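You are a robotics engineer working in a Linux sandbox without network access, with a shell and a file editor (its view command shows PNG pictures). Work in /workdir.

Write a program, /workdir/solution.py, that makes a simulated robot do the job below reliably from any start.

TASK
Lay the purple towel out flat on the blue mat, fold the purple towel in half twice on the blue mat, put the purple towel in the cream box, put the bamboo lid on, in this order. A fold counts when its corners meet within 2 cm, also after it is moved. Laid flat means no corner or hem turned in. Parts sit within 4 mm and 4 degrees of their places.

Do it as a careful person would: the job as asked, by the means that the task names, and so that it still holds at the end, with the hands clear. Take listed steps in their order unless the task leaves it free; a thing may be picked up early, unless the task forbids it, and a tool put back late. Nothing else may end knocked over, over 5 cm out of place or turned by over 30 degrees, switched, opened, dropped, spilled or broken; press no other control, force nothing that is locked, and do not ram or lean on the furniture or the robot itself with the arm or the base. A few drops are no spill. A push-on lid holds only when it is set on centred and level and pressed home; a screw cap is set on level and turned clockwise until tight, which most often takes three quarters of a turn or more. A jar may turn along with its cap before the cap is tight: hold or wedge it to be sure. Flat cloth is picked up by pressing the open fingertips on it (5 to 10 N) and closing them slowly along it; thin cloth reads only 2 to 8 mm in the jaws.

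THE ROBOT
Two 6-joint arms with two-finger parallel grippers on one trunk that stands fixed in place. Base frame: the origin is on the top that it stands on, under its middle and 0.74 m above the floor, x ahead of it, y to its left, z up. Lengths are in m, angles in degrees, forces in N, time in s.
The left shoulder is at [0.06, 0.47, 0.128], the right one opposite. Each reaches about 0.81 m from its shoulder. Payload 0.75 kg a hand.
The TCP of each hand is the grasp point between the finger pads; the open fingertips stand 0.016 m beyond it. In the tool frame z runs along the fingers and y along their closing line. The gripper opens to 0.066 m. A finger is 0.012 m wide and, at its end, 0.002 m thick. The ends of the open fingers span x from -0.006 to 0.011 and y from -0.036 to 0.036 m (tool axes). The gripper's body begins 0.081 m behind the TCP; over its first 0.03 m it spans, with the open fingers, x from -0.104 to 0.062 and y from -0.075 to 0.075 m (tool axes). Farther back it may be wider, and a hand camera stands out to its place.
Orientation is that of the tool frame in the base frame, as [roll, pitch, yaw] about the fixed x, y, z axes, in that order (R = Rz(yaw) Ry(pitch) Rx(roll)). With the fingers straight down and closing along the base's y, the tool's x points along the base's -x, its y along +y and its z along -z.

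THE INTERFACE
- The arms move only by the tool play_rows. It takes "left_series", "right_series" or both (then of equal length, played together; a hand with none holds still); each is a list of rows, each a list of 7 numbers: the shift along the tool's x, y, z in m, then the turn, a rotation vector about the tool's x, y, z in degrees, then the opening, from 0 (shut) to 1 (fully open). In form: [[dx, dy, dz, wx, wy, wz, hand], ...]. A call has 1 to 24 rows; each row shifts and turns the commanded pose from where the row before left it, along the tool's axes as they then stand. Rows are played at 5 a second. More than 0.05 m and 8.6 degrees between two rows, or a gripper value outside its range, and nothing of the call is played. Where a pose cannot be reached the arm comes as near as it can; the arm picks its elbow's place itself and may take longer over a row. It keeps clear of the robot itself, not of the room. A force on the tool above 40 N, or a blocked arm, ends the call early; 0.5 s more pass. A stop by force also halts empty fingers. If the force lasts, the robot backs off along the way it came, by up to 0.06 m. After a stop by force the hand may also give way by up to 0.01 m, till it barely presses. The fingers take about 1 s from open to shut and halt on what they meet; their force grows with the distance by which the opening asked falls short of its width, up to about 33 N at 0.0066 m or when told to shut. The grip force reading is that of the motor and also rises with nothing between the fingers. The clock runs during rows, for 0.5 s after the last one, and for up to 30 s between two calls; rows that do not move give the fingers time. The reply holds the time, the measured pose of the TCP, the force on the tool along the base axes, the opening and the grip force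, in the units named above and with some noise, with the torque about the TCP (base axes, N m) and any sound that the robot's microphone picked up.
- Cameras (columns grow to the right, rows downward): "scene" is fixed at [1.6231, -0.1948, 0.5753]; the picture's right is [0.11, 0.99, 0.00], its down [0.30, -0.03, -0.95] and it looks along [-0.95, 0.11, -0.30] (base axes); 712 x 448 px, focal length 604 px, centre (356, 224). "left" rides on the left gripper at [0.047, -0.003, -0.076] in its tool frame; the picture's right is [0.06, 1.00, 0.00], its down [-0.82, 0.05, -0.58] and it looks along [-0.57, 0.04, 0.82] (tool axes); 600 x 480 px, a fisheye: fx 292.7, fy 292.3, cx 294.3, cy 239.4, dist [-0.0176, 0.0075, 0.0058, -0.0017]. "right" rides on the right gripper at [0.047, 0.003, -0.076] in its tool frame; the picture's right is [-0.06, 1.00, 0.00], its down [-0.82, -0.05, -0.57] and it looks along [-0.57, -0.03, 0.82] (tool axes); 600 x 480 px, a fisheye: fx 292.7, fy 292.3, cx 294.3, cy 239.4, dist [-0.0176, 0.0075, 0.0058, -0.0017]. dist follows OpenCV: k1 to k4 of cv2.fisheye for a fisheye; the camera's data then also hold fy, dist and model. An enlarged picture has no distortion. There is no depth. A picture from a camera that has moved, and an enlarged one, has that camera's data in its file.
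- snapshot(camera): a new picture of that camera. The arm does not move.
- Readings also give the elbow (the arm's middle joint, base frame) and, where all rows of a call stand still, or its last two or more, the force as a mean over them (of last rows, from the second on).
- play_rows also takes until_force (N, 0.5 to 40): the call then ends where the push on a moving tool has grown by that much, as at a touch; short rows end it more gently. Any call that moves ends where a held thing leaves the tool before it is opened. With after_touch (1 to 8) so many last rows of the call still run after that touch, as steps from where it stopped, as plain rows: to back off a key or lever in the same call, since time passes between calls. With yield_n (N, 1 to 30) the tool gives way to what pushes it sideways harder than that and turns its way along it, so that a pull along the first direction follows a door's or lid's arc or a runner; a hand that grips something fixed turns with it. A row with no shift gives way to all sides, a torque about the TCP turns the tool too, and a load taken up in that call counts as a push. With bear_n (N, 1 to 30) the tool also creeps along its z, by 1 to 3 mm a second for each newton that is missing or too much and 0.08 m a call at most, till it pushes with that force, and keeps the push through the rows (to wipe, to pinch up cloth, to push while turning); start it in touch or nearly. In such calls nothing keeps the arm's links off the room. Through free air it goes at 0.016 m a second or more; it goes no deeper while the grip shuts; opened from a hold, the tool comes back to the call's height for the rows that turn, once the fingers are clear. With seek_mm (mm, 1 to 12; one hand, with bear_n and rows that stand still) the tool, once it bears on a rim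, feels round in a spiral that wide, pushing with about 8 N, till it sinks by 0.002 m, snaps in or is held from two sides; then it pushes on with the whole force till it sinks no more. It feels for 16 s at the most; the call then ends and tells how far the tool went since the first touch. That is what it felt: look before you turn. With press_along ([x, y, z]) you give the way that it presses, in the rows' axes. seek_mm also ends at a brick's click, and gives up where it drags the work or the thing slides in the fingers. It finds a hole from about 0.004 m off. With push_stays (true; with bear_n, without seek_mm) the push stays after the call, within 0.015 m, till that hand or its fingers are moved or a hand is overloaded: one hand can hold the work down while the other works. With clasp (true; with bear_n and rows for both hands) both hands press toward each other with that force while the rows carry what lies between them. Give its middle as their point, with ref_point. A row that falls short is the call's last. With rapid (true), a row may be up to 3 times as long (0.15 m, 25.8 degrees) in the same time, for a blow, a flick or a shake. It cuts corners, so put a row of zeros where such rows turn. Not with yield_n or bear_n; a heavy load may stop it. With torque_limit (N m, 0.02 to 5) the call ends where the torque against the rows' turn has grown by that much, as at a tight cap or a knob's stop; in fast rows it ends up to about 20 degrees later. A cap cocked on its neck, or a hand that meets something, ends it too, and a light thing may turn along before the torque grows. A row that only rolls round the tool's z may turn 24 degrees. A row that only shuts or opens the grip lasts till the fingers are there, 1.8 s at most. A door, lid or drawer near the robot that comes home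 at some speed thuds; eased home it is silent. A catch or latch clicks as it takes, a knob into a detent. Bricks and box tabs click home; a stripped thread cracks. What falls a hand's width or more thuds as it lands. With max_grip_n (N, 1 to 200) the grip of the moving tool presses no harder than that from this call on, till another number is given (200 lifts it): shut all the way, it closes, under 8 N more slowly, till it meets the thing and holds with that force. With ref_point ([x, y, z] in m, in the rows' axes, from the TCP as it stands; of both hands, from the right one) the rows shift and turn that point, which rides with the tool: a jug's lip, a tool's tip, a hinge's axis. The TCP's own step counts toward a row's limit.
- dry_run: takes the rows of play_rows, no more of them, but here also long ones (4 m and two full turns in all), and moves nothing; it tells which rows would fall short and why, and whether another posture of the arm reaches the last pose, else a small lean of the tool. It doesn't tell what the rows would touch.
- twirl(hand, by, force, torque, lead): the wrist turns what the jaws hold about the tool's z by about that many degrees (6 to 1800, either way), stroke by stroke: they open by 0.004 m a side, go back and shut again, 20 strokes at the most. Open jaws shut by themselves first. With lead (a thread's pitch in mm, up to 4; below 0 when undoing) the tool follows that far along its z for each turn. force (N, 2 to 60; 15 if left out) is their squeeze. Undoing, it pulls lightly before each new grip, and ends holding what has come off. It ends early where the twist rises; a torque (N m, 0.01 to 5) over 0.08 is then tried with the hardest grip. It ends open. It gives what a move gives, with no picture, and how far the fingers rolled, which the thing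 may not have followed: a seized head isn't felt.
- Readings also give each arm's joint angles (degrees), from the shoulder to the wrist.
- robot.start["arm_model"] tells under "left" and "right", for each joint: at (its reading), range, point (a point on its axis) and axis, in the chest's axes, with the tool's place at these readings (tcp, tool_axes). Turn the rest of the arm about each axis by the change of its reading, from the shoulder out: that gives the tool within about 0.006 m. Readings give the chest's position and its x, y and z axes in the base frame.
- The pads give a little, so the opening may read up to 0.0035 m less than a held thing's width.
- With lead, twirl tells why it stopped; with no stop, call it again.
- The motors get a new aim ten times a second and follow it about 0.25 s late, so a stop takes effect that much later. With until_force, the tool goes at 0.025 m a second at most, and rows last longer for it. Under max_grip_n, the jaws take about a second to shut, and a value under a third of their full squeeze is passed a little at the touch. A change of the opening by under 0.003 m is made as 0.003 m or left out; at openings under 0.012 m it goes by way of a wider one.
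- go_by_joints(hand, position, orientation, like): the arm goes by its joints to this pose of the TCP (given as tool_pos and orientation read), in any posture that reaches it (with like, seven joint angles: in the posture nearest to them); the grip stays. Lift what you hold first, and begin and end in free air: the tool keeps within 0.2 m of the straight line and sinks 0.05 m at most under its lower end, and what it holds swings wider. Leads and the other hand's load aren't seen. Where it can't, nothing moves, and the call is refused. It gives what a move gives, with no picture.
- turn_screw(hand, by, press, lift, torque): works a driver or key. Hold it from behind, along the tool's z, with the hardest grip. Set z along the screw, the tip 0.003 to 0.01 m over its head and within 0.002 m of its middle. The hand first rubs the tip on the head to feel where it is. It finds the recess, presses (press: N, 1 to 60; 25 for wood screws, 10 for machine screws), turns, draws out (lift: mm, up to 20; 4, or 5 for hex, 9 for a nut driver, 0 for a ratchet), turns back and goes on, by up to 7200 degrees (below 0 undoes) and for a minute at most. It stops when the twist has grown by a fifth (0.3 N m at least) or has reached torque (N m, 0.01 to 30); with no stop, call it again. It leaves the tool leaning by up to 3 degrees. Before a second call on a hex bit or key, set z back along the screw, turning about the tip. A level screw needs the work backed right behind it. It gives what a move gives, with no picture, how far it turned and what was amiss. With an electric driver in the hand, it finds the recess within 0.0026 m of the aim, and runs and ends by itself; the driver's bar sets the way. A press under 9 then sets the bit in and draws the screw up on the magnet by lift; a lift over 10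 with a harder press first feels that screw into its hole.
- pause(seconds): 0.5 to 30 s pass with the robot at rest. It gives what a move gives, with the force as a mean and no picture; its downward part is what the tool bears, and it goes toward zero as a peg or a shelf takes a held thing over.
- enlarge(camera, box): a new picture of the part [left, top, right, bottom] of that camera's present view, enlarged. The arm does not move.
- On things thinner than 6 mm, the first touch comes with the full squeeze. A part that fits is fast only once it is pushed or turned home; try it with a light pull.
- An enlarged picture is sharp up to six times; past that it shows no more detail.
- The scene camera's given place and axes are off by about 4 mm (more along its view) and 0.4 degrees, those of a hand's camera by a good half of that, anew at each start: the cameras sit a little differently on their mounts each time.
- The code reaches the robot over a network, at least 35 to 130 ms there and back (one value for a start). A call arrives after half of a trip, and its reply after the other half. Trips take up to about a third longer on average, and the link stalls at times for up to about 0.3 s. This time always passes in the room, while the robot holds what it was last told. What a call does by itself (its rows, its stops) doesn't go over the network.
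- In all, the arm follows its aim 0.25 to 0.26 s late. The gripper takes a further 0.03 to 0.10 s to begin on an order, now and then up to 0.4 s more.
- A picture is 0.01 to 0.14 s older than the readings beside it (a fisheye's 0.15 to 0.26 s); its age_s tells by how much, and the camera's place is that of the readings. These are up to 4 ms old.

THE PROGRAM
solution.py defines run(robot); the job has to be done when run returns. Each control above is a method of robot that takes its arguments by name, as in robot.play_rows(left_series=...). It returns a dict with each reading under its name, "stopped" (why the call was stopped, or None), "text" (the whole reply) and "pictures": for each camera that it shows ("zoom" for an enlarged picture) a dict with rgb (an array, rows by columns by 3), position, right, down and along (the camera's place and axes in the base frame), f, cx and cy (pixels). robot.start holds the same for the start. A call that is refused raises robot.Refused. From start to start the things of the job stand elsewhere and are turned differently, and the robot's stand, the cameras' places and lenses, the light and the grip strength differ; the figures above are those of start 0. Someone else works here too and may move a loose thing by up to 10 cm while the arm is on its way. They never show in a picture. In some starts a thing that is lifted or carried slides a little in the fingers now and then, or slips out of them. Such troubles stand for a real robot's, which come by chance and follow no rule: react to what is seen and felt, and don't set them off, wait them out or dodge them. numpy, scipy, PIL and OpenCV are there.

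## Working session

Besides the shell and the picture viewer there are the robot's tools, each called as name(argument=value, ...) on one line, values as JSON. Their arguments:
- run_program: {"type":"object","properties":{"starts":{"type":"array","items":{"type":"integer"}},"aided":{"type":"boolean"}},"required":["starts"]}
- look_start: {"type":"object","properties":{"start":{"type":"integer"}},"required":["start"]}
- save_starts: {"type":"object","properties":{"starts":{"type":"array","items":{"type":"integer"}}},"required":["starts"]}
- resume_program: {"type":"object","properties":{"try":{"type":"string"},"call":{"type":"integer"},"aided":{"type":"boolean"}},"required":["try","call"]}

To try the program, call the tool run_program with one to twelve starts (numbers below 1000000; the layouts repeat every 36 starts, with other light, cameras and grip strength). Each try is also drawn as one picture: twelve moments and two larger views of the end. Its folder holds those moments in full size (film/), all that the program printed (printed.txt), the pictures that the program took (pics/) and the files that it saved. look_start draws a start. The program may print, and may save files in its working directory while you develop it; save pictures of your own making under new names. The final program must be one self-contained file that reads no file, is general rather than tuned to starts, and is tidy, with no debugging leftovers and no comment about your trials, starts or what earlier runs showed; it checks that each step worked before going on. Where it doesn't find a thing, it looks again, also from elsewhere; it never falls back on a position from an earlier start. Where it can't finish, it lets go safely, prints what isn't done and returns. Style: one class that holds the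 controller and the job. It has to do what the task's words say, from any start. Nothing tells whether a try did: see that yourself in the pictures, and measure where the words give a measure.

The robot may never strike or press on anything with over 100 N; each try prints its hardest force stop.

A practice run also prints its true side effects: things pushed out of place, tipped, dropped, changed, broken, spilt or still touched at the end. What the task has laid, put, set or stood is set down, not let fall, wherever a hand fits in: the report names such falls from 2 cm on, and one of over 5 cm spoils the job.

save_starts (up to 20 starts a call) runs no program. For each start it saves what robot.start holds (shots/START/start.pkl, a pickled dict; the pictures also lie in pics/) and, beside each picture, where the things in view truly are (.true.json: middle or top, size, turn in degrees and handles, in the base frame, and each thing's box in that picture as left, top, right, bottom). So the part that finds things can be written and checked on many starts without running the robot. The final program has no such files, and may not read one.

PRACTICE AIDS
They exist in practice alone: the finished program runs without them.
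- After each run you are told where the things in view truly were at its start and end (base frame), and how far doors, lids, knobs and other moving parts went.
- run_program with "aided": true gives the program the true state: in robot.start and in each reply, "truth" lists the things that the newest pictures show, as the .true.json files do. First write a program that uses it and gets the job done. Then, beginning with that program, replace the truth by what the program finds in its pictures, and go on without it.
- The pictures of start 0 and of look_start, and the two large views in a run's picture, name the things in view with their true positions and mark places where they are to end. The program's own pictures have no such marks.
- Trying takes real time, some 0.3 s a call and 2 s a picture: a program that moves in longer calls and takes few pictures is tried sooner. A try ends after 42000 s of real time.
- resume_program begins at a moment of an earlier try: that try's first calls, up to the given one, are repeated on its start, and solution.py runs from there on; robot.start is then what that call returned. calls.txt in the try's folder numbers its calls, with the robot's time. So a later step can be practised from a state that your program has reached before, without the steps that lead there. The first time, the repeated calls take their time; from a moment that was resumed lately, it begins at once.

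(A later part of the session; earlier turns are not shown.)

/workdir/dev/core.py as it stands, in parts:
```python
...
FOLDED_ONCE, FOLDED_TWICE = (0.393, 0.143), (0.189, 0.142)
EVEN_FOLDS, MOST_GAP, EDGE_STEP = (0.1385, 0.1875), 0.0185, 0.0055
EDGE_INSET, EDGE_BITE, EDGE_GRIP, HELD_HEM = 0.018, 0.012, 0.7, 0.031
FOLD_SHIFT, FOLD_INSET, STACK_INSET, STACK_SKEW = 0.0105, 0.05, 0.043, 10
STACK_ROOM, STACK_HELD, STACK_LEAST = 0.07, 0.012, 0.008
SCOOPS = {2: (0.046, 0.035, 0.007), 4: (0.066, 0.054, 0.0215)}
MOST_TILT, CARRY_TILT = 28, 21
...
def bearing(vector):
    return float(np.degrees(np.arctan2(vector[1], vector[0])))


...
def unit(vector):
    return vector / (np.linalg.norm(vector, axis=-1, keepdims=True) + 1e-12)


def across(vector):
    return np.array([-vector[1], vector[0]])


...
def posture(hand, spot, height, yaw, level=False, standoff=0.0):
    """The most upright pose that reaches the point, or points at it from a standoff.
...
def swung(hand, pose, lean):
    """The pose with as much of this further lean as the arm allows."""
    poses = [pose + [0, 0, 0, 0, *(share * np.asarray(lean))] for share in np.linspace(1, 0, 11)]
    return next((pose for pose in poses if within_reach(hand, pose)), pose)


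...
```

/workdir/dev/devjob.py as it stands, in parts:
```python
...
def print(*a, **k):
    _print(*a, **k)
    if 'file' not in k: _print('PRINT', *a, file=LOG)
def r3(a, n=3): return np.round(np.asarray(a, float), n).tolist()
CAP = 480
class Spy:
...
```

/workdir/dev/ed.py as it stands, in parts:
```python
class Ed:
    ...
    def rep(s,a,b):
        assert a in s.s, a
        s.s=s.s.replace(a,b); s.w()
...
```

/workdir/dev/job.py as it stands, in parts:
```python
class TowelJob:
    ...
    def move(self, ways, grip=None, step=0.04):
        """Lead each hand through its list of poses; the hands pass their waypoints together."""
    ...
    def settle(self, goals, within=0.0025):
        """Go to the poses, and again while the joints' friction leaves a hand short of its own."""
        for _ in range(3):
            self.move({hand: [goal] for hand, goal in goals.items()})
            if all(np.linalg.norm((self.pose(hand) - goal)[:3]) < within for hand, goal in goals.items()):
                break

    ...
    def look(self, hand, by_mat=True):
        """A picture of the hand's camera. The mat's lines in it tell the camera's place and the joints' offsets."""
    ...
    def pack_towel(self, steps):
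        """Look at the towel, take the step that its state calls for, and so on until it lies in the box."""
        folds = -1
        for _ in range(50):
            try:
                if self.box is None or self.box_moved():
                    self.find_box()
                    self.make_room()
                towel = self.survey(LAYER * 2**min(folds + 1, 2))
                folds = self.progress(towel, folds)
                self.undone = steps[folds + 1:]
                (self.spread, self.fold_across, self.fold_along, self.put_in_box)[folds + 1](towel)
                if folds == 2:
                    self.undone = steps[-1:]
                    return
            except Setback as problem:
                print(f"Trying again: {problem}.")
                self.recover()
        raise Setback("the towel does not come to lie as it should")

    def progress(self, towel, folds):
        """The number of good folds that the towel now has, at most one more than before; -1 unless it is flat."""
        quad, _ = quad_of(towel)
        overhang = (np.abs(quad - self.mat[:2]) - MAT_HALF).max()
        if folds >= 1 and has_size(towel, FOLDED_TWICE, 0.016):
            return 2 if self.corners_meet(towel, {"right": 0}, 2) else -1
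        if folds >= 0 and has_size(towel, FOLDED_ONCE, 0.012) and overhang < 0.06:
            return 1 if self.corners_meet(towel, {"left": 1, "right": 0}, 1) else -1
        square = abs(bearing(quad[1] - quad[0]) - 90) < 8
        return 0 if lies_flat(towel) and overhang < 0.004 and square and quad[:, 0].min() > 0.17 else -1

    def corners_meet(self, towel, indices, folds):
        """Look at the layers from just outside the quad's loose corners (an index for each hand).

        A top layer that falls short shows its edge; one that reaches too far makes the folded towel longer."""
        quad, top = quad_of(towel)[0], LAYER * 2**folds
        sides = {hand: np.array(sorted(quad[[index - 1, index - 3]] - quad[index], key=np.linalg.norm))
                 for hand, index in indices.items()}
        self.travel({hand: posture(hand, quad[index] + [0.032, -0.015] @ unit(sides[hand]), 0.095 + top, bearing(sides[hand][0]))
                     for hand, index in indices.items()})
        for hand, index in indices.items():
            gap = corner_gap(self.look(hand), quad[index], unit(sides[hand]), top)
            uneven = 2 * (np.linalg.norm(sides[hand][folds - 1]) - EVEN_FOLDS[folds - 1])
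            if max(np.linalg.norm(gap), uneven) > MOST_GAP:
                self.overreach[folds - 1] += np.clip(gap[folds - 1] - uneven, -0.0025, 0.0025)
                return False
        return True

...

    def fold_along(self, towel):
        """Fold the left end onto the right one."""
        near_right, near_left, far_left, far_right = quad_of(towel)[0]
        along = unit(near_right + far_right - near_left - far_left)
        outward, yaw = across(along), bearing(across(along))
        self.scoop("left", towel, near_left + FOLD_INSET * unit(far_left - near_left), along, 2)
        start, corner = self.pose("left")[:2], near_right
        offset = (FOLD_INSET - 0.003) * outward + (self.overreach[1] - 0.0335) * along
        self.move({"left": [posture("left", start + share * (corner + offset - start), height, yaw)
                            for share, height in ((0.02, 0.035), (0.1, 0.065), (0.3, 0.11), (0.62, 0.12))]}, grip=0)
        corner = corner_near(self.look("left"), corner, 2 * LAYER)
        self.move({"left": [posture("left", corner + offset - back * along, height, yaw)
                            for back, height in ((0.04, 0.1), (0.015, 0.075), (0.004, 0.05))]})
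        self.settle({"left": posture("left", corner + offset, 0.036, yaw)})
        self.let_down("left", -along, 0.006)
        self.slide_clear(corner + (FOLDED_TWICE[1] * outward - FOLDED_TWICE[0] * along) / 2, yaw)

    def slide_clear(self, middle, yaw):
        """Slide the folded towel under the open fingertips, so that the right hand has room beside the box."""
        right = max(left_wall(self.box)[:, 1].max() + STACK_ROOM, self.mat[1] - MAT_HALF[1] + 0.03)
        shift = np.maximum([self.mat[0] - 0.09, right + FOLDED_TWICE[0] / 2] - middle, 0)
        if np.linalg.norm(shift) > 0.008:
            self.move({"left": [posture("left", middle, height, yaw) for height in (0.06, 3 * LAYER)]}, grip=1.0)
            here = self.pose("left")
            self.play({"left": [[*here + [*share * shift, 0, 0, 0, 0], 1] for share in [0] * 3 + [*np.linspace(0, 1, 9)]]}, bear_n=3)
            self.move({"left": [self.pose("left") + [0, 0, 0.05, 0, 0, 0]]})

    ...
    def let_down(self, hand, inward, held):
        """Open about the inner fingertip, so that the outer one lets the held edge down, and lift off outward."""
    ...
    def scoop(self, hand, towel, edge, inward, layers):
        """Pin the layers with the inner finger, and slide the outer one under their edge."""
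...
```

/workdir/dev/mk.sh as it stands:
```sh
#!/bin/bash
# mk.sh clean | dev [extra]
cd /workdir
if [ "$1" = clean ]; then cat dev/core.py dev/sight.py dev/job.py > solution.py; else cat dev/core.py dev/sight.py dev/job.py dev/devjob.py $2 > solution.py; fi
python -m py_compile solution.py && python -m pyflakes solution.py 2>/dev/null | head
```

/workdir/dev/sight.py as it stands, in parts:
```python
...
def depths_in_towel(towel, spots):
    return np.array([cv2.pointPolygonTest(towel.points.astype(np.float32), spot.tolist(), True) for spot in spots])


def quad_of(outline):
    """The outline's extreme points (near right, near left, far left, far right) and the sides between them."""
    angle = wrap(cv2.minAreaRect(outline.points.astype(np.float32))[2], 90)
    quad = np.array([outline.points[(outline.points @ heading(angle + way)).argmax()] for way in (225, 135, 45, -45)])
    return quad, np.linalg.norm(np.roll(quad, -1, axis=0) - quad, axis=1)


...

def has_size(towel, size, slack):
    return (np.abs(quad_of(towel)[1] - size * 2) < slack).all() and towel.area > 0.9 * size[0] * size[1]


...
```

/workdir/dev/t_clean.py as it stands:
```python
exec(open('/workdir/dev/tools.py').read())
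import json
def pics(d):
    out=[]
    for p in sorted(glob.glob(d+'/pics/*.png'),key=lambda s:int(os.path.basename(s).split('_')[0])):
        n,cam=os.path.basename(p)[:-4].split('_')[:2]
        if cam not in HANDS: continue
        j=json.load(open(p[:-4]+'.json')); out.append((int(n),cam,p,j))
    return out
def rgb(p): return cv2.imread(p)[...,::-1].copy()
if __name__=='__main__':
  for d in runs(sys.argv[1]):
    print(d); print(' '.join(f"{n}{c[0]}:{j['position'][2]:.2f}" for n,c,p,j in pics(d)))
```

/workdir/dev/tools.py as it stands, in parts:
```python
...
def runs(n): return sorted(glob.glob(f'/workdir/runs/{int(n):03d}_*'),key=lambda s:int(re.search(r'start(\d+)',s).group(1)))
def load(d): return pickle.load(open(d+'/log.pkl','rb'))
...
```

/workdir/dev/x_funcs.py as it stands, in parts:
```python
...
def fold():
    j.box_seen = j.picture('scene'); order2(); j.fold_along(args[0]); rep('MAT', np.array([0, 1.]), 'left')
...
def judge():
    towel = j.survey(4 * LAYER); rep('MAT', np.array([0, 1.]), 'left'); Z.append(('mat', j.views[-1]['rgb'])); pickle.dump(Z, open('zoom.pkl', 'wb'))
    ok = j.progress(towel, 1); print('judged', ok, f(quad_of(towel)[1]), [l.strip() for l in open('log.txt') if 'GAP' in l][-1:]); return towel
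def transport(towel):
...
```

View /workdir/view/a.png

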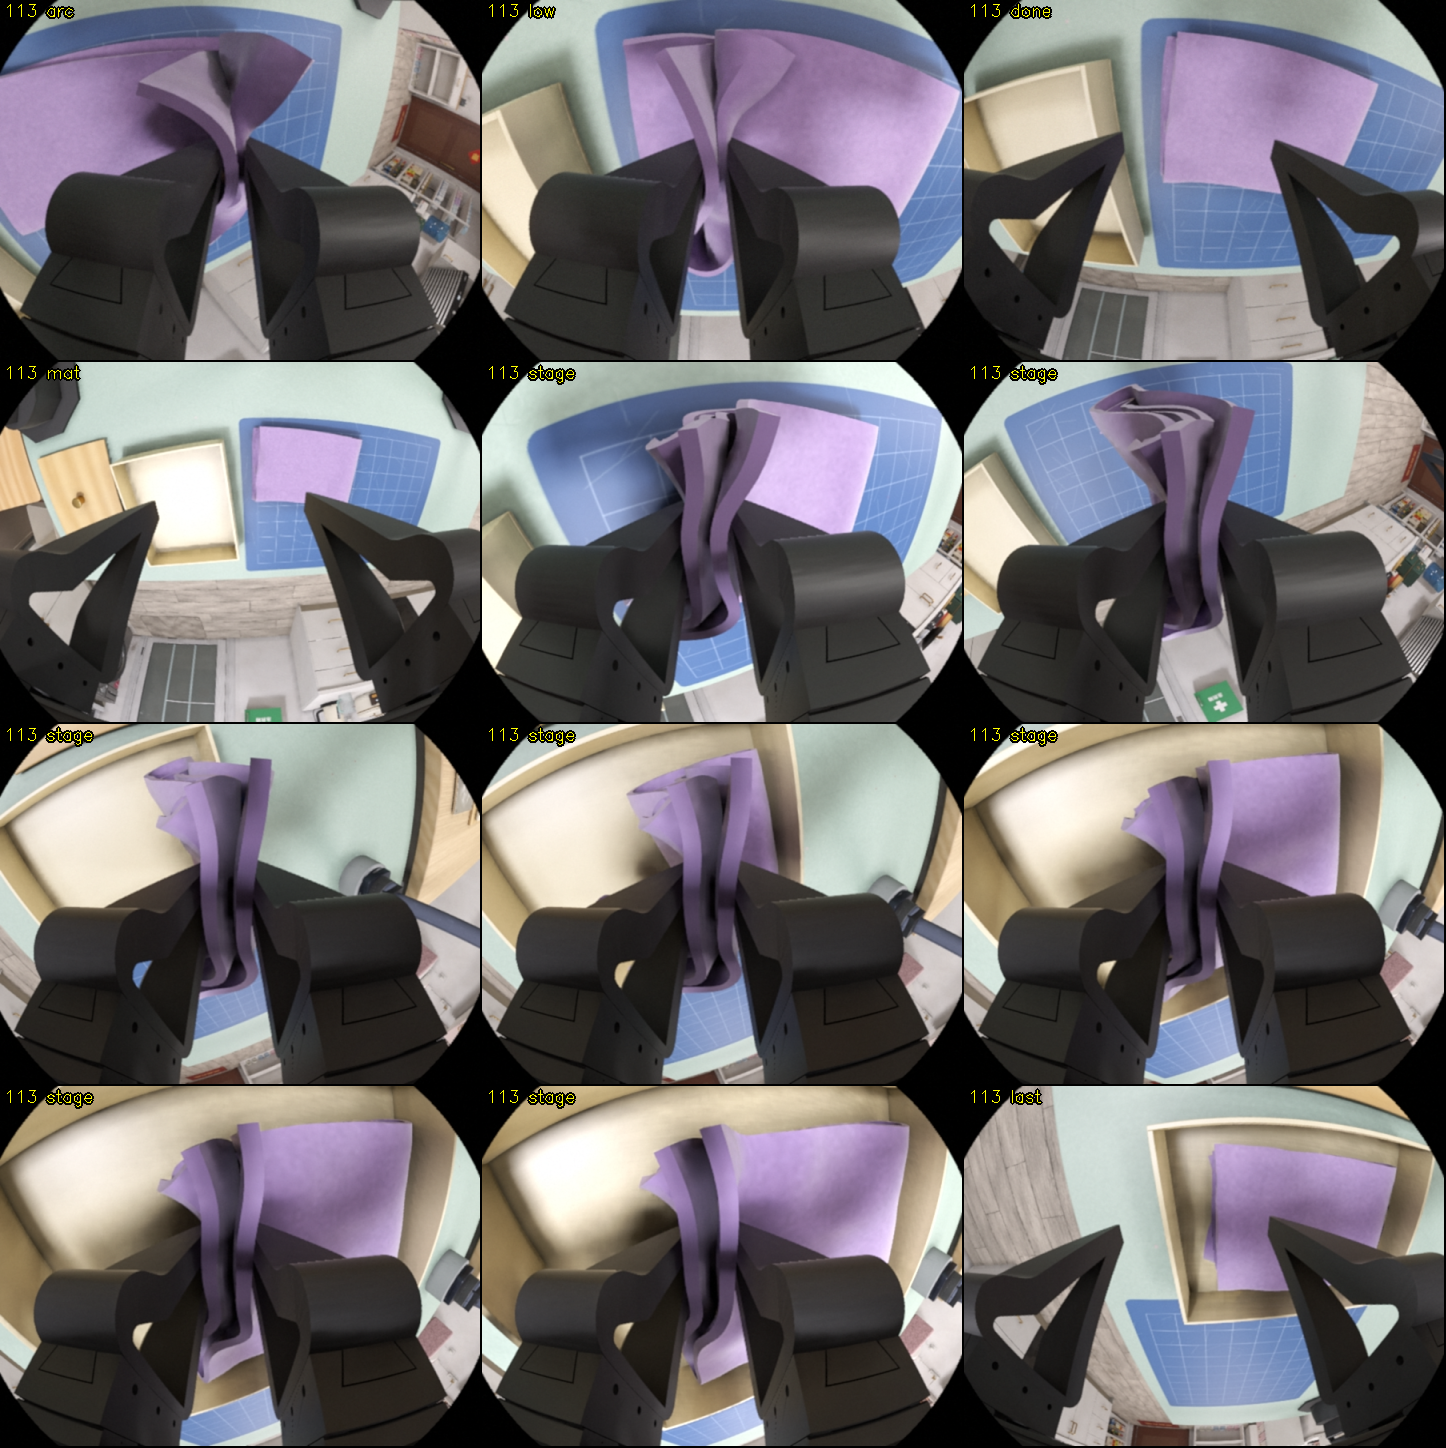

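```bash
cd /workdir/dev; python t_all.py 77 78 82 91 92 93 | grep -v ' F1 ' | cut -c1-190
```

```text
77 48  F2 True (in,out) [[4 -2] [8 2] [-7 -2]] z [4 10 20 21] spread 16 [193 139 176 134] ['[-5.8, 15.0] 16.1']
77 48   BOX True (in,out) [[-10 -5] [1 -1] [-15 -12]] z [9 13 14 24] spread 19 [144 180 124 186] ['[-9.4, 19.0] 21.2']
77 49  F2 False (in,out) [[-3 -1] [-7 6] [12 -2]] z [3 10 16 22] spread 21 [194 135 184 140] ['[9.3, 18.5] 20.7']
77 50  F2 True (in,out) [[-6 1] [-13 5] [4 2]] z [3 9 14 28] spread 17 [192 139 187 140] ['[-1.3, 15.0] 15.0']
77 50   BOX False (in,out) [[-20 -3] [-14 -9] [-25 -10]] z [9 14 16 36] spread 27 [141 173 134 177] ['[-7.5, 27.7] 28.7']
77 51  F2 True (in,out) [[-8 2] [-11 9] [4 -2]] z [3 10 17 20] spread 19 [191 138 181 144] ['[8.4, 14.0] 16.3']
77 51   BOX True (in,out) [[-17 10] [5 -5] [-13 -3]] z [15 17 18 34] spread 26 [143 174 126 182] ['[5.9, 19.1] 20.0']
82 52  F2 True (in,out) [[-7 -2] [-10 2] [9 -2]] z [3 9 14 20] spread 19 [192 142 188 143] ['[5.6, 12.8] 14.0']
82 53  F2 False (in,out) [[-7 2] [-9 -3] [3 -15]] z [5 11 20 22] spread 20 [195 138 183 143] ['[14.2, 12.0] 18.6']
82 54  F2 True (in,out) [[-3 2] [-5 5] [14 0]] z [3 9 15 23] spread 20 [193 140 181 140] ['[2.0, 17.7] 17.9']
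82 54   BOX True (in,out) [[-6 -7] [-9 -6] [7 0]] z [9 14 20 26] spread 17 [140 194 138 175] ['[-1.4, 15.5] 15.6']
82 55  F2 False (in,out) [[-10 -1] [-20 2] [-11 -4]] z [3 9 14 27] spread 20 [196 141 187 137] ['[2.7, 11.5] 11.8']
82 55  F2 True (in,out) [[-6 -5] [-7 3] [-1 -1]] z [3 9 13 30] spread 8 [189 143 183 141] ['[1.1, 5.2] 5.3']
91 52   BOX False (in,out) [[-14 -5] [-12 -4] [-20 5]] z [11 13 19 26] spread 21 [144 195 126 190] ['[1.5, 27.1] 27.1']
92 40   BOX True (in,out) [[6 -7] [6 -3] [-2 7]] z [8 11 17 28] spread 16 [143 173 142 190] ['[9.9, 13.7] 16.9']
93 56  F2 True (in,out) [[-13 -2] [-16 -4] [-3 -10]] z [4 10 16 30] spread 16 [194 140 186 142] ['[3.8, 12.9] 13.5']
93 56   BOX True (in,out) [[4 -2] [10 2] [1 6]] z [12 16 20 41] spread 10 [142 187 132 183] ['[4.4, 14.3] 15.0']
93 57  F2 True (in,out) [[-13 2] [-18 1] [-6 -4]] z [3 8 13 24] spread 18 [193 146 178 143] ['[4.1, 12.0] 12.7']
93 57   BOX True (in,out) [[-10 3] [5 -3] [-2 -1]] z [8 9 11 27] spread 16 [146 186 142 176] ['[1.3, 12.3] 12.4']
93 58  F2 False (in,out) [[-10 -2] [-15 -2] [-1 -13]] z [3 9 14 21] spread 18 [196 139 183 142] ['[11.1, 13.1] 17.1']
93 59  F2 False (in,out) [[-9 1] [-18 -4] [2 -10]] z [3 8 16 20] spread 21 [198 139 174 127] ['[3.4, 19.5] 19.8']
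93 59  F2 True (in,out) [[-4 5] [-4 10] [6 7]] z [3 12 19 28] spread 11 [191 139 181 136] ['[0.3, 7.5] 7.5']
```

```bash
cd /workdir/dev; for d in ../runs/09[4-9]* ../runs/10* ../runs/11*; do grep -H -E "^(VARIANT|MAT|BOXED|BEFORE)" $d/printed.txt 2>/dev/null | cut -c9-220 | sed 's/printed.txt://'; done | head -70
```

```text
094_start52/VARIANT ['089_start52/states/18_survey', 'nips()']
099_start110/VARIANT ['098_start110/s472', "j.look('left'); j.look('right'); order4(); watch_down()"]
100_start110/VARIANT ['098_start110/s472', "j.look('left'); j.look('right'); ORD.extend([0,3,2,1]); finish2(); transport(judge())"]
100_start110/MAT o65.9 tip [248 205 322] bottom [226 9 3] rel [[-15 3 5] [-15 7 10] [-15 7 21]] top 0.03 spread 17
101_start110/VARIANT ['098_start110/s472', "j.look('left'); j.look('right'); ORD.extend([0,3,2,1]); finish2(); transport(judge())"]
101_start110/MAT o65.9 tip [247 204 320] bottom [227 9 3] rel [[-16 3 5] [-16 8 10] [-16 7 21]] top 0.03 spread 18
101_start110/BOXED o65.9 z123 lean [0 0] Ar-tip [29 11 -108] rel [[-12 7 -2] [-16 17 0] [-16 18 13]] top 0.048 spread 24
102_start117/VARIANT ['098_start117/s113', 'fold2()']
102_start117/MAT o66.1 tip [273 -26 121] bottom [222 -40 3] rel [[-7 4 5] [-15 6 11] [-10 10 18]] top 0.03 spread 16
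103_start117/VARIANT ['098_start117/s113', 'fold2(arc=((0.0,0.04,0,0),(0.06,0.09,0,0),(0.25,0.14,0,0),(0.5,0.158,0,0),(0.7,0.14,0,0)))']
103_start117/MAT o66.1 tip [275 -21 122] bottom [224 -37 3] rel [[-7 4 6] [-12 4 12] [-6 8 20]] top 0.03 spread 13
104_start117/VARIANT ['098_start117/s113', 'fold2(arc=((0.02,0.035,0,0),(0.1,0.07,15,0),(0.3,0.12,45,0),(0.62,0.125,35,0)),down=((0.04,0.1,15,0),(0.015,0.075,5,0),(0.004,0.05,0,0)))']
104_start117/MAT o66.1 tip [278 -24 128] bottom [222 -42 3] rel [[-7 4 6] [-10 2 11] [-8 7 20]] top 0.032 spread 11
105_start117/VARIANT ['098_start117/s113', 'fold2(inset=0.07)']
105_start117/MAT o66.1 tip [278 -24 137] bottom [223 -40 3] rel [[-7 4 6] [-16 1 10] [-11 5 17]] top 0.035 spread 16
106_start117/VARIANT ['098_start117/s113', 'fold2(pictures=False)']
106_start117/MAT o66.1 tip [275 -24 129] bottom [222 -40 3] rel [[-7 4 6] [-12 3 12] [-6 7 21]] top 0.03 spread 12
107_start124/VARIANT ['098_start124/s128', 'fold2(pictures=False)']
107_start124/MAT o65.6 tip [272 -19 120] bottom [224 -35 4] rel [[-9 -1 6] [-10 3 11] [5 -9 20]] top 0.051 spread 19
108_start124/VARIANT ['098_start124/s128', 'fold2(arc=((0.0,0.04,0,0),(0.06,0.09,0,0),(0.25,0.14,0,0),(0.5,0.158,0,0),(0.7,0.14,0,0)),pictures=False)']
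108_start124/MAT o65.6 tip [271 -17 121] bottom [224 -33 3] rel [[-9 -1 6] [-10 0 12] [8 -8 17]] top 0.047 spread 20
109_start124/VARIANT ['098_start124/s128', 'fold2(arc=((0.02,0.035,0,0),(0.1,0.07,15,0),(0.3,0.12,45,0),(0.62,0.125,35,0)),down=((0.04,0.1,15,0),(0.015,0.075,5,0),(0.004,0.05,0,0)),pictures=False)']
109_start124/MAT o65.9 tip [277 -20 120] bottom [224 -34 4] rel [[-10 -1 6] [-10 4 11] [5 -6 19]] top 0.036 spread 18
110_start124/VARIANT ['098_start124/s128', 'fold2(inset=0.066,pictures=False)']
110_start124/MAT o65.9 tip [278 -15 120] bottom [225 -34 3] rel [[-9 -1 5] [-10 2 11] [10 -4 17]] top 0.033 spread 21
111_start124/VARIANT ['098_start124/s128', 'fold2(scoop=(0.046,0.035,0.004))']
111_start124/MAT o65.9 tip [276 -20 120] bottom [224 -33 3] rel [[-9 -1 5] [-13 0 11] [9 -8 18]] top 0.036 spread 23
112_start124/VARIANT ['098_start124/s128', 'fold2(scoop=(0.056,0.045,0.005),short=0.0375)']
112_start124/MAT o65.9 tip [276 -19 119] bottom [224 -33 3] rel [[-10 -1 5] [-14 3 11] [-10 2 21]] top 0.027 spread 14
113_start117/VARIANT ['098_start117/s113', 'fold2(scoop=(0.056,0.045,0.005),short=0.043); transport(judge())']
113_start117/MAT o66.1 tip [277 -25 121] bottom [222 -44 3] rel [[-7 3 7] [-2 1 13] [3 7 20]] top 0.031 spread 11
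113_start117/MAT o66.1 tip [227 169 319] bottom [222 -44 3] rel [[-7 3 7] [-2 1 13] [3 7 20]] top 0.031 spread 11
113_start117/BOXED o65.4 z121 lean [0 0] Ar-tip [24 11 -113] rel [[-8 10 4] [-6 15 17] [-5 22 24]] top 0.042 spread 23
```

```bash
cd /workdir/dev; cat > /tmp/e.py <<'E'
exec(open('ed.py').read())
j=Ed('job.py')
s=open('job.py').read()
a=s[s.index('    def fold_along(self, towel):'):s.index('    def slide_clear(')]
b='''    def fold_along(self, towel):
        """Fold the left end onto the right one. The fingers swing back on the way, which draws the layers straight."""
        def pose(spot, height, lean):
            return swung("left", posture("left", spot, height, yaw), -lean * along)

        near_right, near_left, far_left, far_right = quad_of(towel)[0]
        along = unit(near_right + far_right - near_left - far_left)
        outward, yaw = across(along), bearing(across(along))
        self.scoop("left", towel, near_left + FOLD_INSET * unit(far_left - near_left), along, 2)
        start = self.pose("left")[:2]
        goal = near_right + (FOLD_INSET + 0.005) * outward + (self.overreach[1] - 0.043) * along
        rising = ((0.02, 0.035, 0), (0.1, 0.07, 15), (0.3, 0.12, 45), (0.62, 0.125, 35))
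        self.move({"left": [pose(start + share * (goal - start), height, lean) for share, height, lean in rising]}, grip=0)
        self.look("left")
        sinking = ((0.04, 0.1, 15), (0.015, 0.075, 5), (0.004, 0.05, 0))
        self.move({"left": [pose(goal - back * along, height, lean) for back, height, lean in sinking]})
        self.settle({"left": pose(goal, 0.036, 0)})
        self.let_down("left", -along, 0.006)
        self.slide_clear(near_right + (FOLDED_TWICE[1] * outward - FOLDED_TWICE[0] * along) / 2, yaw)

'''
j.rep(a,b)
j.rep('for _ in range(50):','for _ in range(120):')
Ed('core.py').rep('2: (0.046, 0.035, 0.007)','2: (0.056, 0.045, 0.005)')
E
python /tmp/e.py; cat ed.py; grep -n "SCOOPS =" core.py; grep -n "range(120)" job.py; cat > plan.json <<'E'
[["098_start117/s113","j.look('left'); j.look('right'); fold(); transport(judge())"],
 ["098_start124/s128","j.look('left'); j.look('right'); fold(); transport(judge())"],
 ["098_start110/s164","j.look('left'); j.look('right'); fold(); transport(judge())"]]
E
echo 0 > k.txt; ./mk.sh dev dev/x_any.py
```

```text
class Ed:
    def __init__(s,p): s.p='/workdir/dev/'+p; s.s=open(s.p).read()
    def rep(s,a,b):
        assert a in s.s, a
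        s.s=s.s.replace(a,b); s.w()
    def between(s,a,b,new):
        i=s.s.index(a); j=s.s.index(b,i); s.s=s.s[:i]+new+s.s[j:]; s.w()
    def w(s): open(s.p,'w').write(s.s)
35:SCOOPS = {2: (0.056, 0.045, 0.005), 4: (0.066, 0.054, 0.0215)}
312:        for _ in range(120):
```

resume_program(try="098_start117", call=113, aided=true)

```text
start 117: the program ran to its end; ended at 238 s after 75 calls; force stops 0; side effects: none; picture: runs/114_start117/film.png
truly, at the start (base frame, m): purple towel middle [0.408, 0.499, 0.025], its own corners [[0.399, 0.426, 0.002], [0.513, 0.526, 0.011], [0.297, 0.574, 0.003], [0.434, 0.417, 0.045]], 23% lying open; blue mat top [0.385, 0.155, 0.0], turned 90.0 degrees; cream box top [0.367, -0.194, 0.005], turned 93.0 degrees; cream box middle [0.367, -0.194, 0.028], turned 93.0 degrees; bamboo lid middle [0.325, -0.425, 0.017], turned 90.0 degrees
truly, at the end (base frame, m): purple towel middle [0.371, -0.191, 0.019], its own corners [[0.462, -0.264, 0.013], [0.463, -0.262, 0.018], [0.459, -0.27, 0.024], [0.457, -0.261, 0.008]], 25% lying open; blue mat top [0.385, 0.155, 0.0], turned 90.0 degrees; cream box top [0.367, -0.194, 0.005], turned 93.0 degrees; cream box middle [0.367, -0.194, 0.028], turned 93.0 degrees; bamboo lid middle [0.325, -0.425, 0.017], turned 90.0 degrees
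VARIANT ['098_start117/s113', "j.look('left'); j.look('right'); fold(); transport(judge())"]
MAT o66.1 tip [301 79 45] bottom [218 -4 3] rel [[-7 4 7] [-8 -3 12] [-1 2 21]] top 0.03 spread 9
MAT o66.1 tip [229 210 321] bottom [218 -4 3] rel [[-7 4 7] [-8 -3 12] [-1 2 21]] top 0.03 spread 9
judged 2 [187 141 186 143] ['GAP [-2.3, 6.4] 6.8']
   stage o11.0 z39 lean [20  1] Ar-tip [-14 43 1] rel [[-5 3 7] [-7 -6 15] [10 6 50]] top 0.09 spread 20
   stage o11.0 z240 lean [30 -9] Ar-tip [-15 41 -6] rel [[-5 4 5] [-8 -3 15] [6 14 49]] top 0.286 spread 22
   stage o10.6 z190 lean [21 -1] Ar-tip [-14 30 -10] rel [[-5 6 15] [-4 1 21] [16 15 59]] top 0.239 spread 25
   stage o10.6 z104 lean [21  0] Ar-tip [-16 30 -10] rel [[-4 7 15] [-3 0 21] [17 15 59]] top 0.153 spread 26
   stage o10.6 z53 lean [21  0] Ar-tip [-15 29 -10] rel [[-4 7 14] [-3 0 21] [17 16 59]] top 0.102 spread 26
   stage o10.6 z28 lean [20  0] Ar-tip [-18 28 -6] rel [[-1 8 11] [-1 1 17] [20 15 56]] top 0.078 spread 26
   stage o10.6 z21 lean [22  0] Ar-tip [-14 31 -6] rel [[-6 4 13] [-6 -3 19] [16 10 58]] top 0.073 spread 25
OK
BOXED o66.1 z122 lean [-1  0] Ar-tip [21 24 -114] rel [[-5 3 5] [-6 1 10] [-1 9 16]] top 0.04 spread 9
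['GAP [-2.9, 5.7] 6.4']
```

resume_program(try="098_start124", call=128, aided=true)

```text
start 124: the program ran to its end; ended at 258 s after 74 calls; force stops 0; side effects: none; picture: runs/115_start124/film.png
truly, at the start (base frame, m): purple towel middle [0.318, 0.486, 0.02], its own corners [[0.312, 0.407, 0.003], [0.441, 0.487, 0.009], [0.239, 0.565, 0.003], [0.274, 0.401, 0.003]], 32% lying open; blue mat top [0.385, 0.155, 0.0], turned 90.0 degrees; cream box top [0.332, -0.167, 0.005], turned 106.0 degrees; cream box middle [0.332, -0.167, 0.028], turned 106.0 degrees; bamboo lid middle [0.332, -0.438, 0.017], turned 92.0 degrees
truly, at the end (base frame, m): purple towel middle [0.339, -0.182, 0.018], its own corners [[0.437, -0.238, 0.011], [0.441, -0.233, 0.016], [0.438, -0.235, 0.029], [0.426, -0.229, 0.01]], 25% lying open; blue mat top [0.385, 0.155, 0.0], turned 90.0 degrees; cream box top [0.334, -0.185, 0.005], turned 104.0 degrees; cream box middle [0.334, -0.185, 0.028], turned 104.0 degrees; bamboo lid middle [0.332, -0.438, 0.017], turned 92.0 degrees
VARIANT ['098_start124/s128', "j.look('left'); j.look('right'); fold(); transport(judge())"]
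MAT o65.6 tip [294 110 44] bottom [219 27 4] rel [[-9 -1 6] [-9 -5 11] [-6 -7 21]] top 0.029 spread 10
MAT o65.6 tip [223 253 321] bottom [219 27 4] rel [[-9 -1 6] [-9 -5 11] [-6 -7 21]] top 0.029 spread 10
judged 2 [188 143 180 143] ['GAP [4.5, -1.4] 4.7']
   stage o13.2 z43 lean [20 -1] Ar-tip [-19 33 -9] rel [[-8 -5 2] [-11 -8 10] [8 11 58]] top 0.093 spread 27
   stage o13.2 z227 lean [ 36 -13] Ar-tip [-13 32 -22] rel [[-8 -6 1] [-13 -7 8] [-5 21 57]] top 0.274 spread 29
   stage o13.0 z191 lean [21 -1] Ar-tip [-25 32 -13] rel [[-4 -4 1] [-7 -4 10] [16 17 63]] top 0.241 spread 32
   stage o13.0 z105 lean [21  0] Ar-tip [-25 31 -13] rel [[-4 -4 0] [-7 -4 10] [15 16 63]] top 0.155 spread 30
   stage o13.0 z53 lean [21  0] Ar-tip [-25 31 -13] rel [[-4 -5 1] [-7 -4 10] [15 16 64]] top 0.104 spread 30
   stage o13.0 z28 lean [20 -1] Ar-tip [-26 30 -13] rel [[-4 -4 1] [-6 -4 10] [15 16 63]] top 0.078 spread 29
   stage o13.2 z20 lean [22  0] Ar-tip [-25 30 -12] rel [[-5 -5 0] [-7 -3 9] [14 15 63]] top 0.071 spread 28
OK
BOXED o65.9 z124 lean [-1  0] Ar-tip [25 27 -114] rel [[-8 11 1] [-14 8 6] [-10 9 19]] top 0.041 spread 16
['GAP [0.5, 7.7] 7.7']
```

```bash
cd /workdir/dev; python t_all.py 100 101 113 114 115 | cut -c1-190; cat t_replay.py | head -50
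```

```text
100 110  F2 True (in,out) [[-15 3] [-15 7] [-15 7]] z [3 8 13 24] spread 17 [193 143 189 137] ['[-2.3, -0.9] 2.4']
101 110  F2 True (in,out) [[-16 3] [-16 8] [-16 7]] z [3 8 13 24] spread 18 [193 143 189 136] ['[-1.1, -2.6] 2.8']
101 110   BOX True (in,out) [[-12 7] [3 -9] [4 -10]] z [13 15 15 28] spread 24 [145 183 137 181] ['[-5.0, 5.8] 7.6']
113 117  F2 True (in,out) [[-7 3] [-2 1] [3 7]] z [3 10 16 23] spread 11 [187 146 186 141] ['[-6.1, 9.8] 11.6']
113 117   BOX True (in,out) [[8 -10] [6 -15] [5 -22]] z [8 12 25 32] spread 23 [144 180 147 178] ['[-8.4, 5.9] 10.3']
114 117  F2 True (in,out) [[-7 4] [-8 -3] [-1 2]] z [3 10 15 24] spread 9 [187 141 186 143] ['[-2.3, 6.4] 6.8']
114 117   BOX True (in,out) [[5 -3] [6 -1] [1 -9]] z [8 13 18 24] spread 9 [146 189 145 179] ['[-2.9, 5.7] 6.4']
115 124  F2 True (in,out) [[-9 -1] [-9 -5] [-6 -7]] z [4 10 15 25] spread 10 [188 143 180 143] ['[4.5, -1.4] 4.7']
115 124   BOX True (in,out) [[8 -11] [14 -8] [10 -9]] z [10 11 16 29] spread 16 [145 184 141 183] ['[0.5, 7.7] 7.7']
"""Replay the corner checks of clean runs from their pictures: t_replay.py run..."""
exec(open('/workdir/dev/t_clean.py').read().split("if __name__")[0])
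exec(open('/workdir/dev/job.py').read())
f=lambda a: str((np.asarray(a)*1000).round().astype(int).tolist()).replace(', ',' ')
start=pickle.load(open('/workdir/shots/0/start.pkl','rb')); MOUNT={}
for h in HANDS:
    tcp,axes=read_pose(start,h); v=make_view(start['pictures'][h]); MOUNT[h]=((v.at-tcp)@axes,axes.T@v.axes)
class R:
    start={}; Refused=Exception
    def snapshot(s,camera): return {'pictures':{camera:s.pic}}
def views(d):
    r=R(); j=TowelJob(r)
    sc=sorted(glob.glob(d+'/pics/*_scene.png'))[0]; r.pic=json.load(open(sc[:-4]+'.json'))|{'rgb':rgb(sc)}
    view=j.picture('scene'); j.mat,_=match_rectangle(from_above(view, mat_mask(view).astype(np.float32) - table_mask(view), 0.0, 2), MAT_HALF, (0.2, 0.4, -0.4), WORKTOP, 0.0)
    out=[]
    for n,h,p,js in pics(d)[2:]:
        r.pic=js|{'rgb':rgb(p)}; v=make_view(r.pic); axes=v.axes@MOUNT[h][1].T; tcp=v.at-axes@MOUNT[h][0]
        j.reading={h+'_tool_pos':tcp,h+'_orientation':Rotation.from_matrix(axes).as_euler('xyz',degrees=True),h+'_opening':0.066 if v.at[2]>0.33 else 0}
        out.append((n,h,j.look(h)))
    return out
def check(towel,v,index,folds):
    quad=quad_of(towel)[0]; sides=np.array(sorted(quad[[index-1,index-3]]-quad[index],key=np.linalg.norm))
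    try: return corner_gap(v,quad[index],unit(sides),LAYER*2**folds),np.linalg.norm(sides,axis=1)
    except Setback: return np.zeros(2),np.zeros(2)
if __name__=='__main__':
  ims=[]
  for run_ in sys.argv[1:]:
    for d in runs(run_):
        V=views(d); s=d.split('start')[1]
        for i,(n,h,v) in enumerate(V[:-1]):
            if h!='right' or v.at[2]<0.33: continue
            pair=V[i-1][1]=='left' and V[i-1][2].at[2]>0.33 and n-V[i-1][0]==1
            nx=V[i+1]; close=0.18<nx[2].at[2]<0.24
            if pair:
                t=outline_of([V[i-1][2],v],4*LAYER)
                if t is not None and has_size(t,FOLDED_TWICE,0.03) and 0.19<V[i-2][2].at[2]<0.23:
                    g,L_=check(t,nx[2],0,2) if close and nx[1]=='right' else (np.zeros(2),np.zeros(2))
                    print(s,n,' F2',f(quad_of(t)[1]),'gap',f(g),'hidden',f(2*L_[1]-g[1]-0.361),'creases',max(len(creases_of(u,4*LAYER)) for u in (V[i-1][2],v)),'area',round(t.area,4))
                    ims.append(label((nx[2] if close else v).rgb[20:320,150:600].copy(),f'{s} {n} F2'))
                elif close and nx[1]=='left':
                    t=outline_of([V[i-1][2],v],2*LAYER); print(s,n,'F1',f(quad_of(t)[1]),f(check(t,nx[2],1,1)[0]),f(check(t,V[i+2][2],0,1)[0]))
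            elif close and nx[1]=='right' and v.at[1]<-0.1 and V[i-1][2].at[2]<0.17 and V[i-1][1]=='right':
                t=outline_of([v],0.004+4*LAYER)
                if t is not None and t.area>0.015:
                    print(s,n,'  BOX',f(quad_of(t)[1]),'gap',f(check(t,nx[2],3,2)[0])); ims.append(label(nx[2].rgb[20:320,150:600].copy(),f'{s} {n} BOX'))
  sheet(ims,4)
```

```bash
cd /workdir/dev; cat > /tmp/e.py <<'E'
exec(open('ed.py').read())
j=Ed('job.py')
j.rep('''            uneven = 2 * (np.linalg.norm(sides[hand][folds - 1]) - EVEN_FOLDS[folds - 1])
            if max(np.linalg.norm(gap), uneven) > MOST_GAP:
                self.overreach[folds - 1] += np.clip(gap[folds - 1] - uneven, -0.0025, 0.0025)
''','''            hidden = 2 * np.linalg.norm(sides[hand][folds - 1]) - gap[folds - 1] - BOTH_HALVES[folds - 1]
            if max(np.linalg.norm(gap), hidden) > MOST_GAP:
                self.overreach[folds - 1] += np.clip(gap[folds - 1] - hidden, -0.0025, 0.0025)
''')
Ed('core.py').rep('EVEN_FOLDS, MOST_GAP, EDGE_STEP = (0.1385, 0.1875), 0.0185','BOTH_HALVES, MOST_GAP, EDGE_STEP = (0.277, 0.362), 0.0185')
E
python /tmp/e.py
sed -e "s/'area',round(t.area,4))/'inner',max(int((depths_in_towel(t,creases_of(u,4*LAYER)[:,:2])>0.03).sum()) for u in (V[i-1][2],v)))/" t_replay.py > t_replay2.py; python t_replay2.py 98 | grep F2
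cat > t_inner.py <<'E'
exec(open('/workdir/dev/tools.py').read())
exec(open('/workdir/dev/job.py').read())
for n in sys.argv[1:]:
    for d in runs(n):
        try: N=pickle.load(open(d+'/notes.pkl','rb'))
        except Exception as e: continue
        for k,call,v,t,r in N:
            if k=='towel' and has_size(t,FOLDED_TWICE,0.025): print(d[-12:],r,len(t.creases),int((depths_in_towel(t,t.creases[:,:2])>0.03).sum()), round(t.area,4))
E
python t_inner.py 77 82 93 100 101 113 114 115
```

```text
110 219  F2 [193 140 173 142] gap [0 0] hidden -361 creases 143 inner 0
110 526  F2 [192 145 189 136] gap [-1 -1] hidden 24 creases 25 inner 0
117 160  F2 [187 141 177 134] gap [2 17] hidden -4 creases 528 inner 212
117 545  F2 [191 138 175 142] gap [7 16] hidden 5 creases 151 inner 0
124 177  F2 [191 137 172 141] gap [0 0] hidden -361 creases 229 inner 0
124 355  F2 [188 140 184 140] gap [3 8] hidden 8 creases 165 inner 0
131 216  F2 [195 144 183 141] gap [0 13] hidden 15 creases 89 inner 0
/077_start48 2 462 250 0.0267
/077_start49 -1 248 0 0.0268
/077_start50 2 122 0 0.0271
/077_start51 2 222 0 0.0271
/082_start52 2 104 0 0.027
/082_start52 -1 113 0 0.0256
/082_start52 -1 134 0 0.0258
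/082_start53 -1 233 0 0.027
/082_start54 2 117 0 0.0271
/082_start55 -1 99 0 0.0273
/082_start55 2 77 0 0.0278
/093_start56 2 187 0 0.0259
/093_start57 2 96 0 0.0274
/093_start58 -1 206 0 0.0273
/093_start59 -1 495 170 0.0265
/093_start59 2 70 0 0.0267
100_start110 2 23 0 0.028
101_start110 2 27 0 0.028
113_start117 2 92 0 0.0273
114_start117 2 65 0 0.0277
115_start124 2 126 0 0.0275
```

```bash
cd /workdir/dev; cat > /tmp/e.py <<'E'
exec(open('ed.py').read())
j=Ed('job.py')
j.rep('''            return 2 if self.corners_meet(towel, {"right": 0}, 2) else -1''','''            return 2 if is_smooth(towel) and self.corners_meet(towel, {"right": 0}, 2) else -1''')
Ed('sight.py').rep('''def has_size(towel''','''def is_smooth(towel):
    """Whether no turned-in hem or wrinkle shows, apart from the layers' edges along the outline."""
    return np.sum(depths_in_towel(towel, towel.creases[:, :2]) > 0.03) < 60


def has_size(towel''')
E
python /tmp/e.py; grep -n "CAP = " devjob.py; sed -i 's/^CAP = 480/CAP = 700/' devjob.py; ./mk.sh dev; cat sum.sh
```

```text
13:CAP = 480
#!/bin/bash
for d in /workdir/runs/$(printf %03d $1)_start${2:-*}; do echo "== $d"; grep -E "^STEP (hang|take_tail|lay|fold|put|shake|make_room)|SETBACK|PRINT|END|Error|Traceback|REFUSED" $d/log.txt | sed -E 's/STEP (\w+) at #([0-9]+) t([0-9]+).*/\1#\2/' | cut -c1-110 | tr '\n' ' '; echo; done
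```

run_program(starts=[74,81,88,95,102,109], aided=true)

```text
start 74: the program ran to its end; ended at 283 s after 208 calls; force stops 0; side effects: none; picture: runs/116_start74/film.png
truly, at the start (base frame, m): purple towel middle [0.395, 0.521, 0.026], its own corners [[0.398, 0.44, 0.003], [0.497, 0.55, 0.01], [0.282, 0.564, 0.003], [0.427, 0.432, 0.045]], 23% lying open; blue mat top [0.385, 0.155, 0.0], turned 90.0 degrees; cream box top [0.372, -0.181, 0.005], turned 96.0 degrees; cream box middle [0.372, -0.181, 0.028], turned 96.0 degrees; bamboo lid middle [0.326, -0.444, 0.017], turned 93.0 degrees
truly, at the end (base frame, m): purple towel middle [0.379, -0.18, 0.021], its own corners [[0.459, -0.248, 0.012], [0.47, -0.238, 0.018], [0.47, -0.244, 0.038], [0.46, -0.227, 0.008]], 24% lying open; blue mat top [0.385, 0.155, 0.0], turned 90.0 degrees; cream box top [0.373, -0.18, 0.005], turned 95.0 degrees; cream box middle [0.373, -0.18, 0.028], turned 95.0 degrees; bamboo lid middle [0.373, -0.179, 0.065], turned 95.0 degrees
The job is done.

start 81: the program ran to its end; ended at 251 s after 192 calls; force stops 0; side effects: none; picture: runs/116_start81/film.png
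truly, at the start (base frame, m): purple towel middle [0.408, 0.499, 0.025], its own corners [[0.399, 0.425, 0.002], [0.513, 0.526, 0.011], [0.298, 0.574, 0.003], [0.434, 0.416, 0.045]], 23% lying open; blue mat top [0.385, 0.155, 0.0], turned 90.0 degrees; cream box top [0.367, -0.194, 0.005], turned 93.0 degrees; cream box middle [0.367, -0.194, 0.028], turned 93.0 degrees; bamboo lid middle [0.324, -0.425, 0.017], turned 90.0 degrees
truly, at the end (base frame, m): purple towel middle [0.38, -0.185, 0.019], its own corners [[0.466, -0.258, 0.02], [0.46, -0.254, 0.03], [0.458, -0.253, 0.041], [0.464, -0.258, 0.014]], 25% lying open; blue mat top [0.385, 0.155, 0.0], turned 90.0 degrees; cream box top [0.374, -0.191, 0.005], turned 94.0 degrees; cream box middle [0.374, -0.191, 0.028], turned 94.0 degrees; bamboo lid middle [0.375, -0.19, 0.065], turned 94.0 degrees
The job is done.

start 88: the program ran to its end; ended at 345 s after 251 calls; force stops 0; side effects: none; picture: runs/116_start88/film.png
truly, at the start (base frame, m): purple towel middle [0.318, 0.486, 0.02], its own corners [[0.311, 0.407, 0.003], [0.44, 0.487, 0.009], [0.238, 0.565, 0.003], [0.274, 0.401, 0.003]], 32% lying open; blue mat top [0.385, 0.155, 0.0], turned 90.0 degrees; cream box top [0.332, -0.167, 0.005], turned 106.0 degrees; cream box middle [0.332, -0.167, 0.028], turned 106.0 degrees; bamboo lid middle [0.333, -0.438, 0.017], turned 92.0 degrees
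truly, at the end (base frame, m): purple towel middle [0.353, -0.183, 0.02], its own corners [[0.447, -0.234, 0.008], [0.451, -0.225, 0.008], [0.452, -0.237, 0.026], [0.43, -0.238, 0.008]], 24% lying open; blue mat top [0.385, 0.155, 0.0], turned 90.0 degrees; cream box top [0.347, -0.186, 0.005], turned 103.0 degrees; cream box middle [0.347, -0.186, 0.028], turned 103.0 degrees; bamboo lid middle [0.348, -0.187, 0.065], turned 103.0 degrees
The job is done.

start 95: the program ran to its end; ended at 305 s after 229 calls; force stops 0; side effects: none; picture: runs/116_start95/film.png
truly, at the start (base frame, m): purple towel middle [0.374, 0.404, 0.021], its own corners [[0.356, 0.328, 0.003], [0.49, 0.397, 0.005], [0.294, 0.497, 0.003], [0.369, 0.31, 0.053]], 30% lying open; blue mat top [0.385, 0.055, 0.0], turned 90.0 degrees; cream box top [0.382, -0.29, 0.005], turned 94.0 degrees; cream box middle [0.382, -0.29, 0.028], turned 94.0 degrees; bamboo lid middle [0.378, -0.538, 0.017], turned 94.0 degrees
truly, at the end (base frame, m): purple towel middle [0.399, -0.288, 0.019], its own corners [[0.482, -0.366, 0.013], [0.488, -0.357, 0.016], [0.486, -0.361, 0.028], [0.471, -0.364, 0.012]], 25% lying open; blue mat top [0.385, 0.055, 0.0], turned 90.0 degrees; cream box top [0.389, -0.287, 0.005], turned 94.0 degrees; cream box middle [0.389, -0.287, 0.028], turned 94.0 degrees; bamboo lid middle [0.39, -0.286, 0.065], turned 94.0 degrees
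The job is done.

start 102: the program ran to its end; ended at 701 s after 417 calls; force stops 0; side effects: tw towel is still touched; picture: runs/116_start102/film.png
truly, at the start (base frame, m): purple towel middle [0.365, 0.49, 0.028], its own corners [[0.373, 0.41, 0.003], [0.451, 0.545, 0.007], [0.275, 0.515, 0.003], [0.403, 0.411, 0.05]], 20% lying open; blue mat top [0.385, 0.155, 0.0], turned 90.0 degrees; cream box top [0.351, -0.185, 0.005], turned 84.0 degrees; cream box middle [0.351, -0.185, 0.028], turned 84.0 degrees; bamboo lid middle [0.385, -0.436, 0.017], turned 89.0 degrees
truly, at the end (base frame, m): purple towel middle [0.278, 0.319, 0.018], its own corners [[0.261, 0.309, 0.003], [0.334, 0.363, 0.002], [0.286, 0.466, 0.016], [0.249, 0.158, 0.009]], 26% lying open; blue mat top [0.385, 0.155, 0.0], turned 90.0 degrees; cream box top [0.351, -0.185, 0.005], turned 84.0 degrees; cream box middle [0.351, -0.185, 0.028], turned 84.0 degrees; bamboo lid middle [0.385, -0.436, 0.017], turned 89.0 degrees
Trying again: the towel did not hang by a corner.
Trying again: the towel did not hang by a corner.
Trying again: the load slipped out of the fingers.
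Trying again: the load slipped out of the fingers.
Trying again: the towel did not hang by a corner.
Trying again: the load slipped out of the fingers.
Trying again: the towel did not hang by a corner.
Traceback (most recent call last):
  File "solution.py", line 770, in move
    self.play({hand: path[:24] for hand, path in paths.items()})
    ~~~~~~~~~^^^^^^^^^^^^^^^^^^^^^^^^^^^^^^^^^^^^^^^^^^^^^^^^^^^
  File "solution.py", line 741, in play
    self.reading, self.just_moved = self.robot.play_rows(**series, **options), True
                                    ~~~~~~~~~~~~~~~~~~~~^^^^^^^^^^^^^^^^^^^^^
  File "solution.py", line 1447, in f
    if s.t > CAP: raise KeyboardInterrupt('cap')
                  ^^^^^^^^^^^^^^^^^^^^^^^^^^^^^^
KeyboardInterrupt: cap

start 109: the program ran to its end; ended at 282 s after 210 calls; force stops 0; side effects: none; picture: runs/116_start109/film.png
truly, at the start (base frame, m): purple towel middle [0.345, 0.524, 0.027], its own corners [[0.34, 0.441, 0.003], [0.449, 0.548, 0.009], [0.229, 0.587, 0.003], [0.374, 0.431, 0.04]], 23% lying open; blue mat top [0.335, 0.155, 0.0], turned 90.0 degrees; cream box top [0.334, -0.176, 0.005], turned 92.0 degrees; cream box middle [0.334, -0.176, 0.028], turned 92.0 degrees; bamboo lid middle [0.326, -0.416, 0.017], turned 94.0 degrees; plug-in lamp tube middle [0.243, -0.365, -0.177], turned 90.0 degrees; plug-in lamp tube middle [0.243, -0.31, -0.177], turned 90.0 degrees
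truly, at the end (base frame, m): purple towel middle [0.345, -0.176, 0.02], its own corners [[0.428, -0.245, 0.012], [0.434, -0.243, 0.018], [0.432, -0.248, 0.032], [0.435, -0.22, 0.013]], 24% lying open; blue mat top [0.335, 0.155, 0.0], turned 90.0 degrees; cream box top [0.337, -0.175, 0.005], turned 92.0 degrees; cream box middle [0.337, -0.175, 0.028], turned 92.0 degrees; bamboo lid middle [0.338, -0.174, 0.065], turned 92.0 degrees; plug-in lamp tube middle [0.243, -0.365, -0.177], turned 90.0 degrees; plug-in lamp tube middle [0.243, -0.31, -0.177], turned 90.0 degrees; plug-in lamp tube middle [0.243, -0.255, -0.177], turned 90.0 degrees
The job is done.
```

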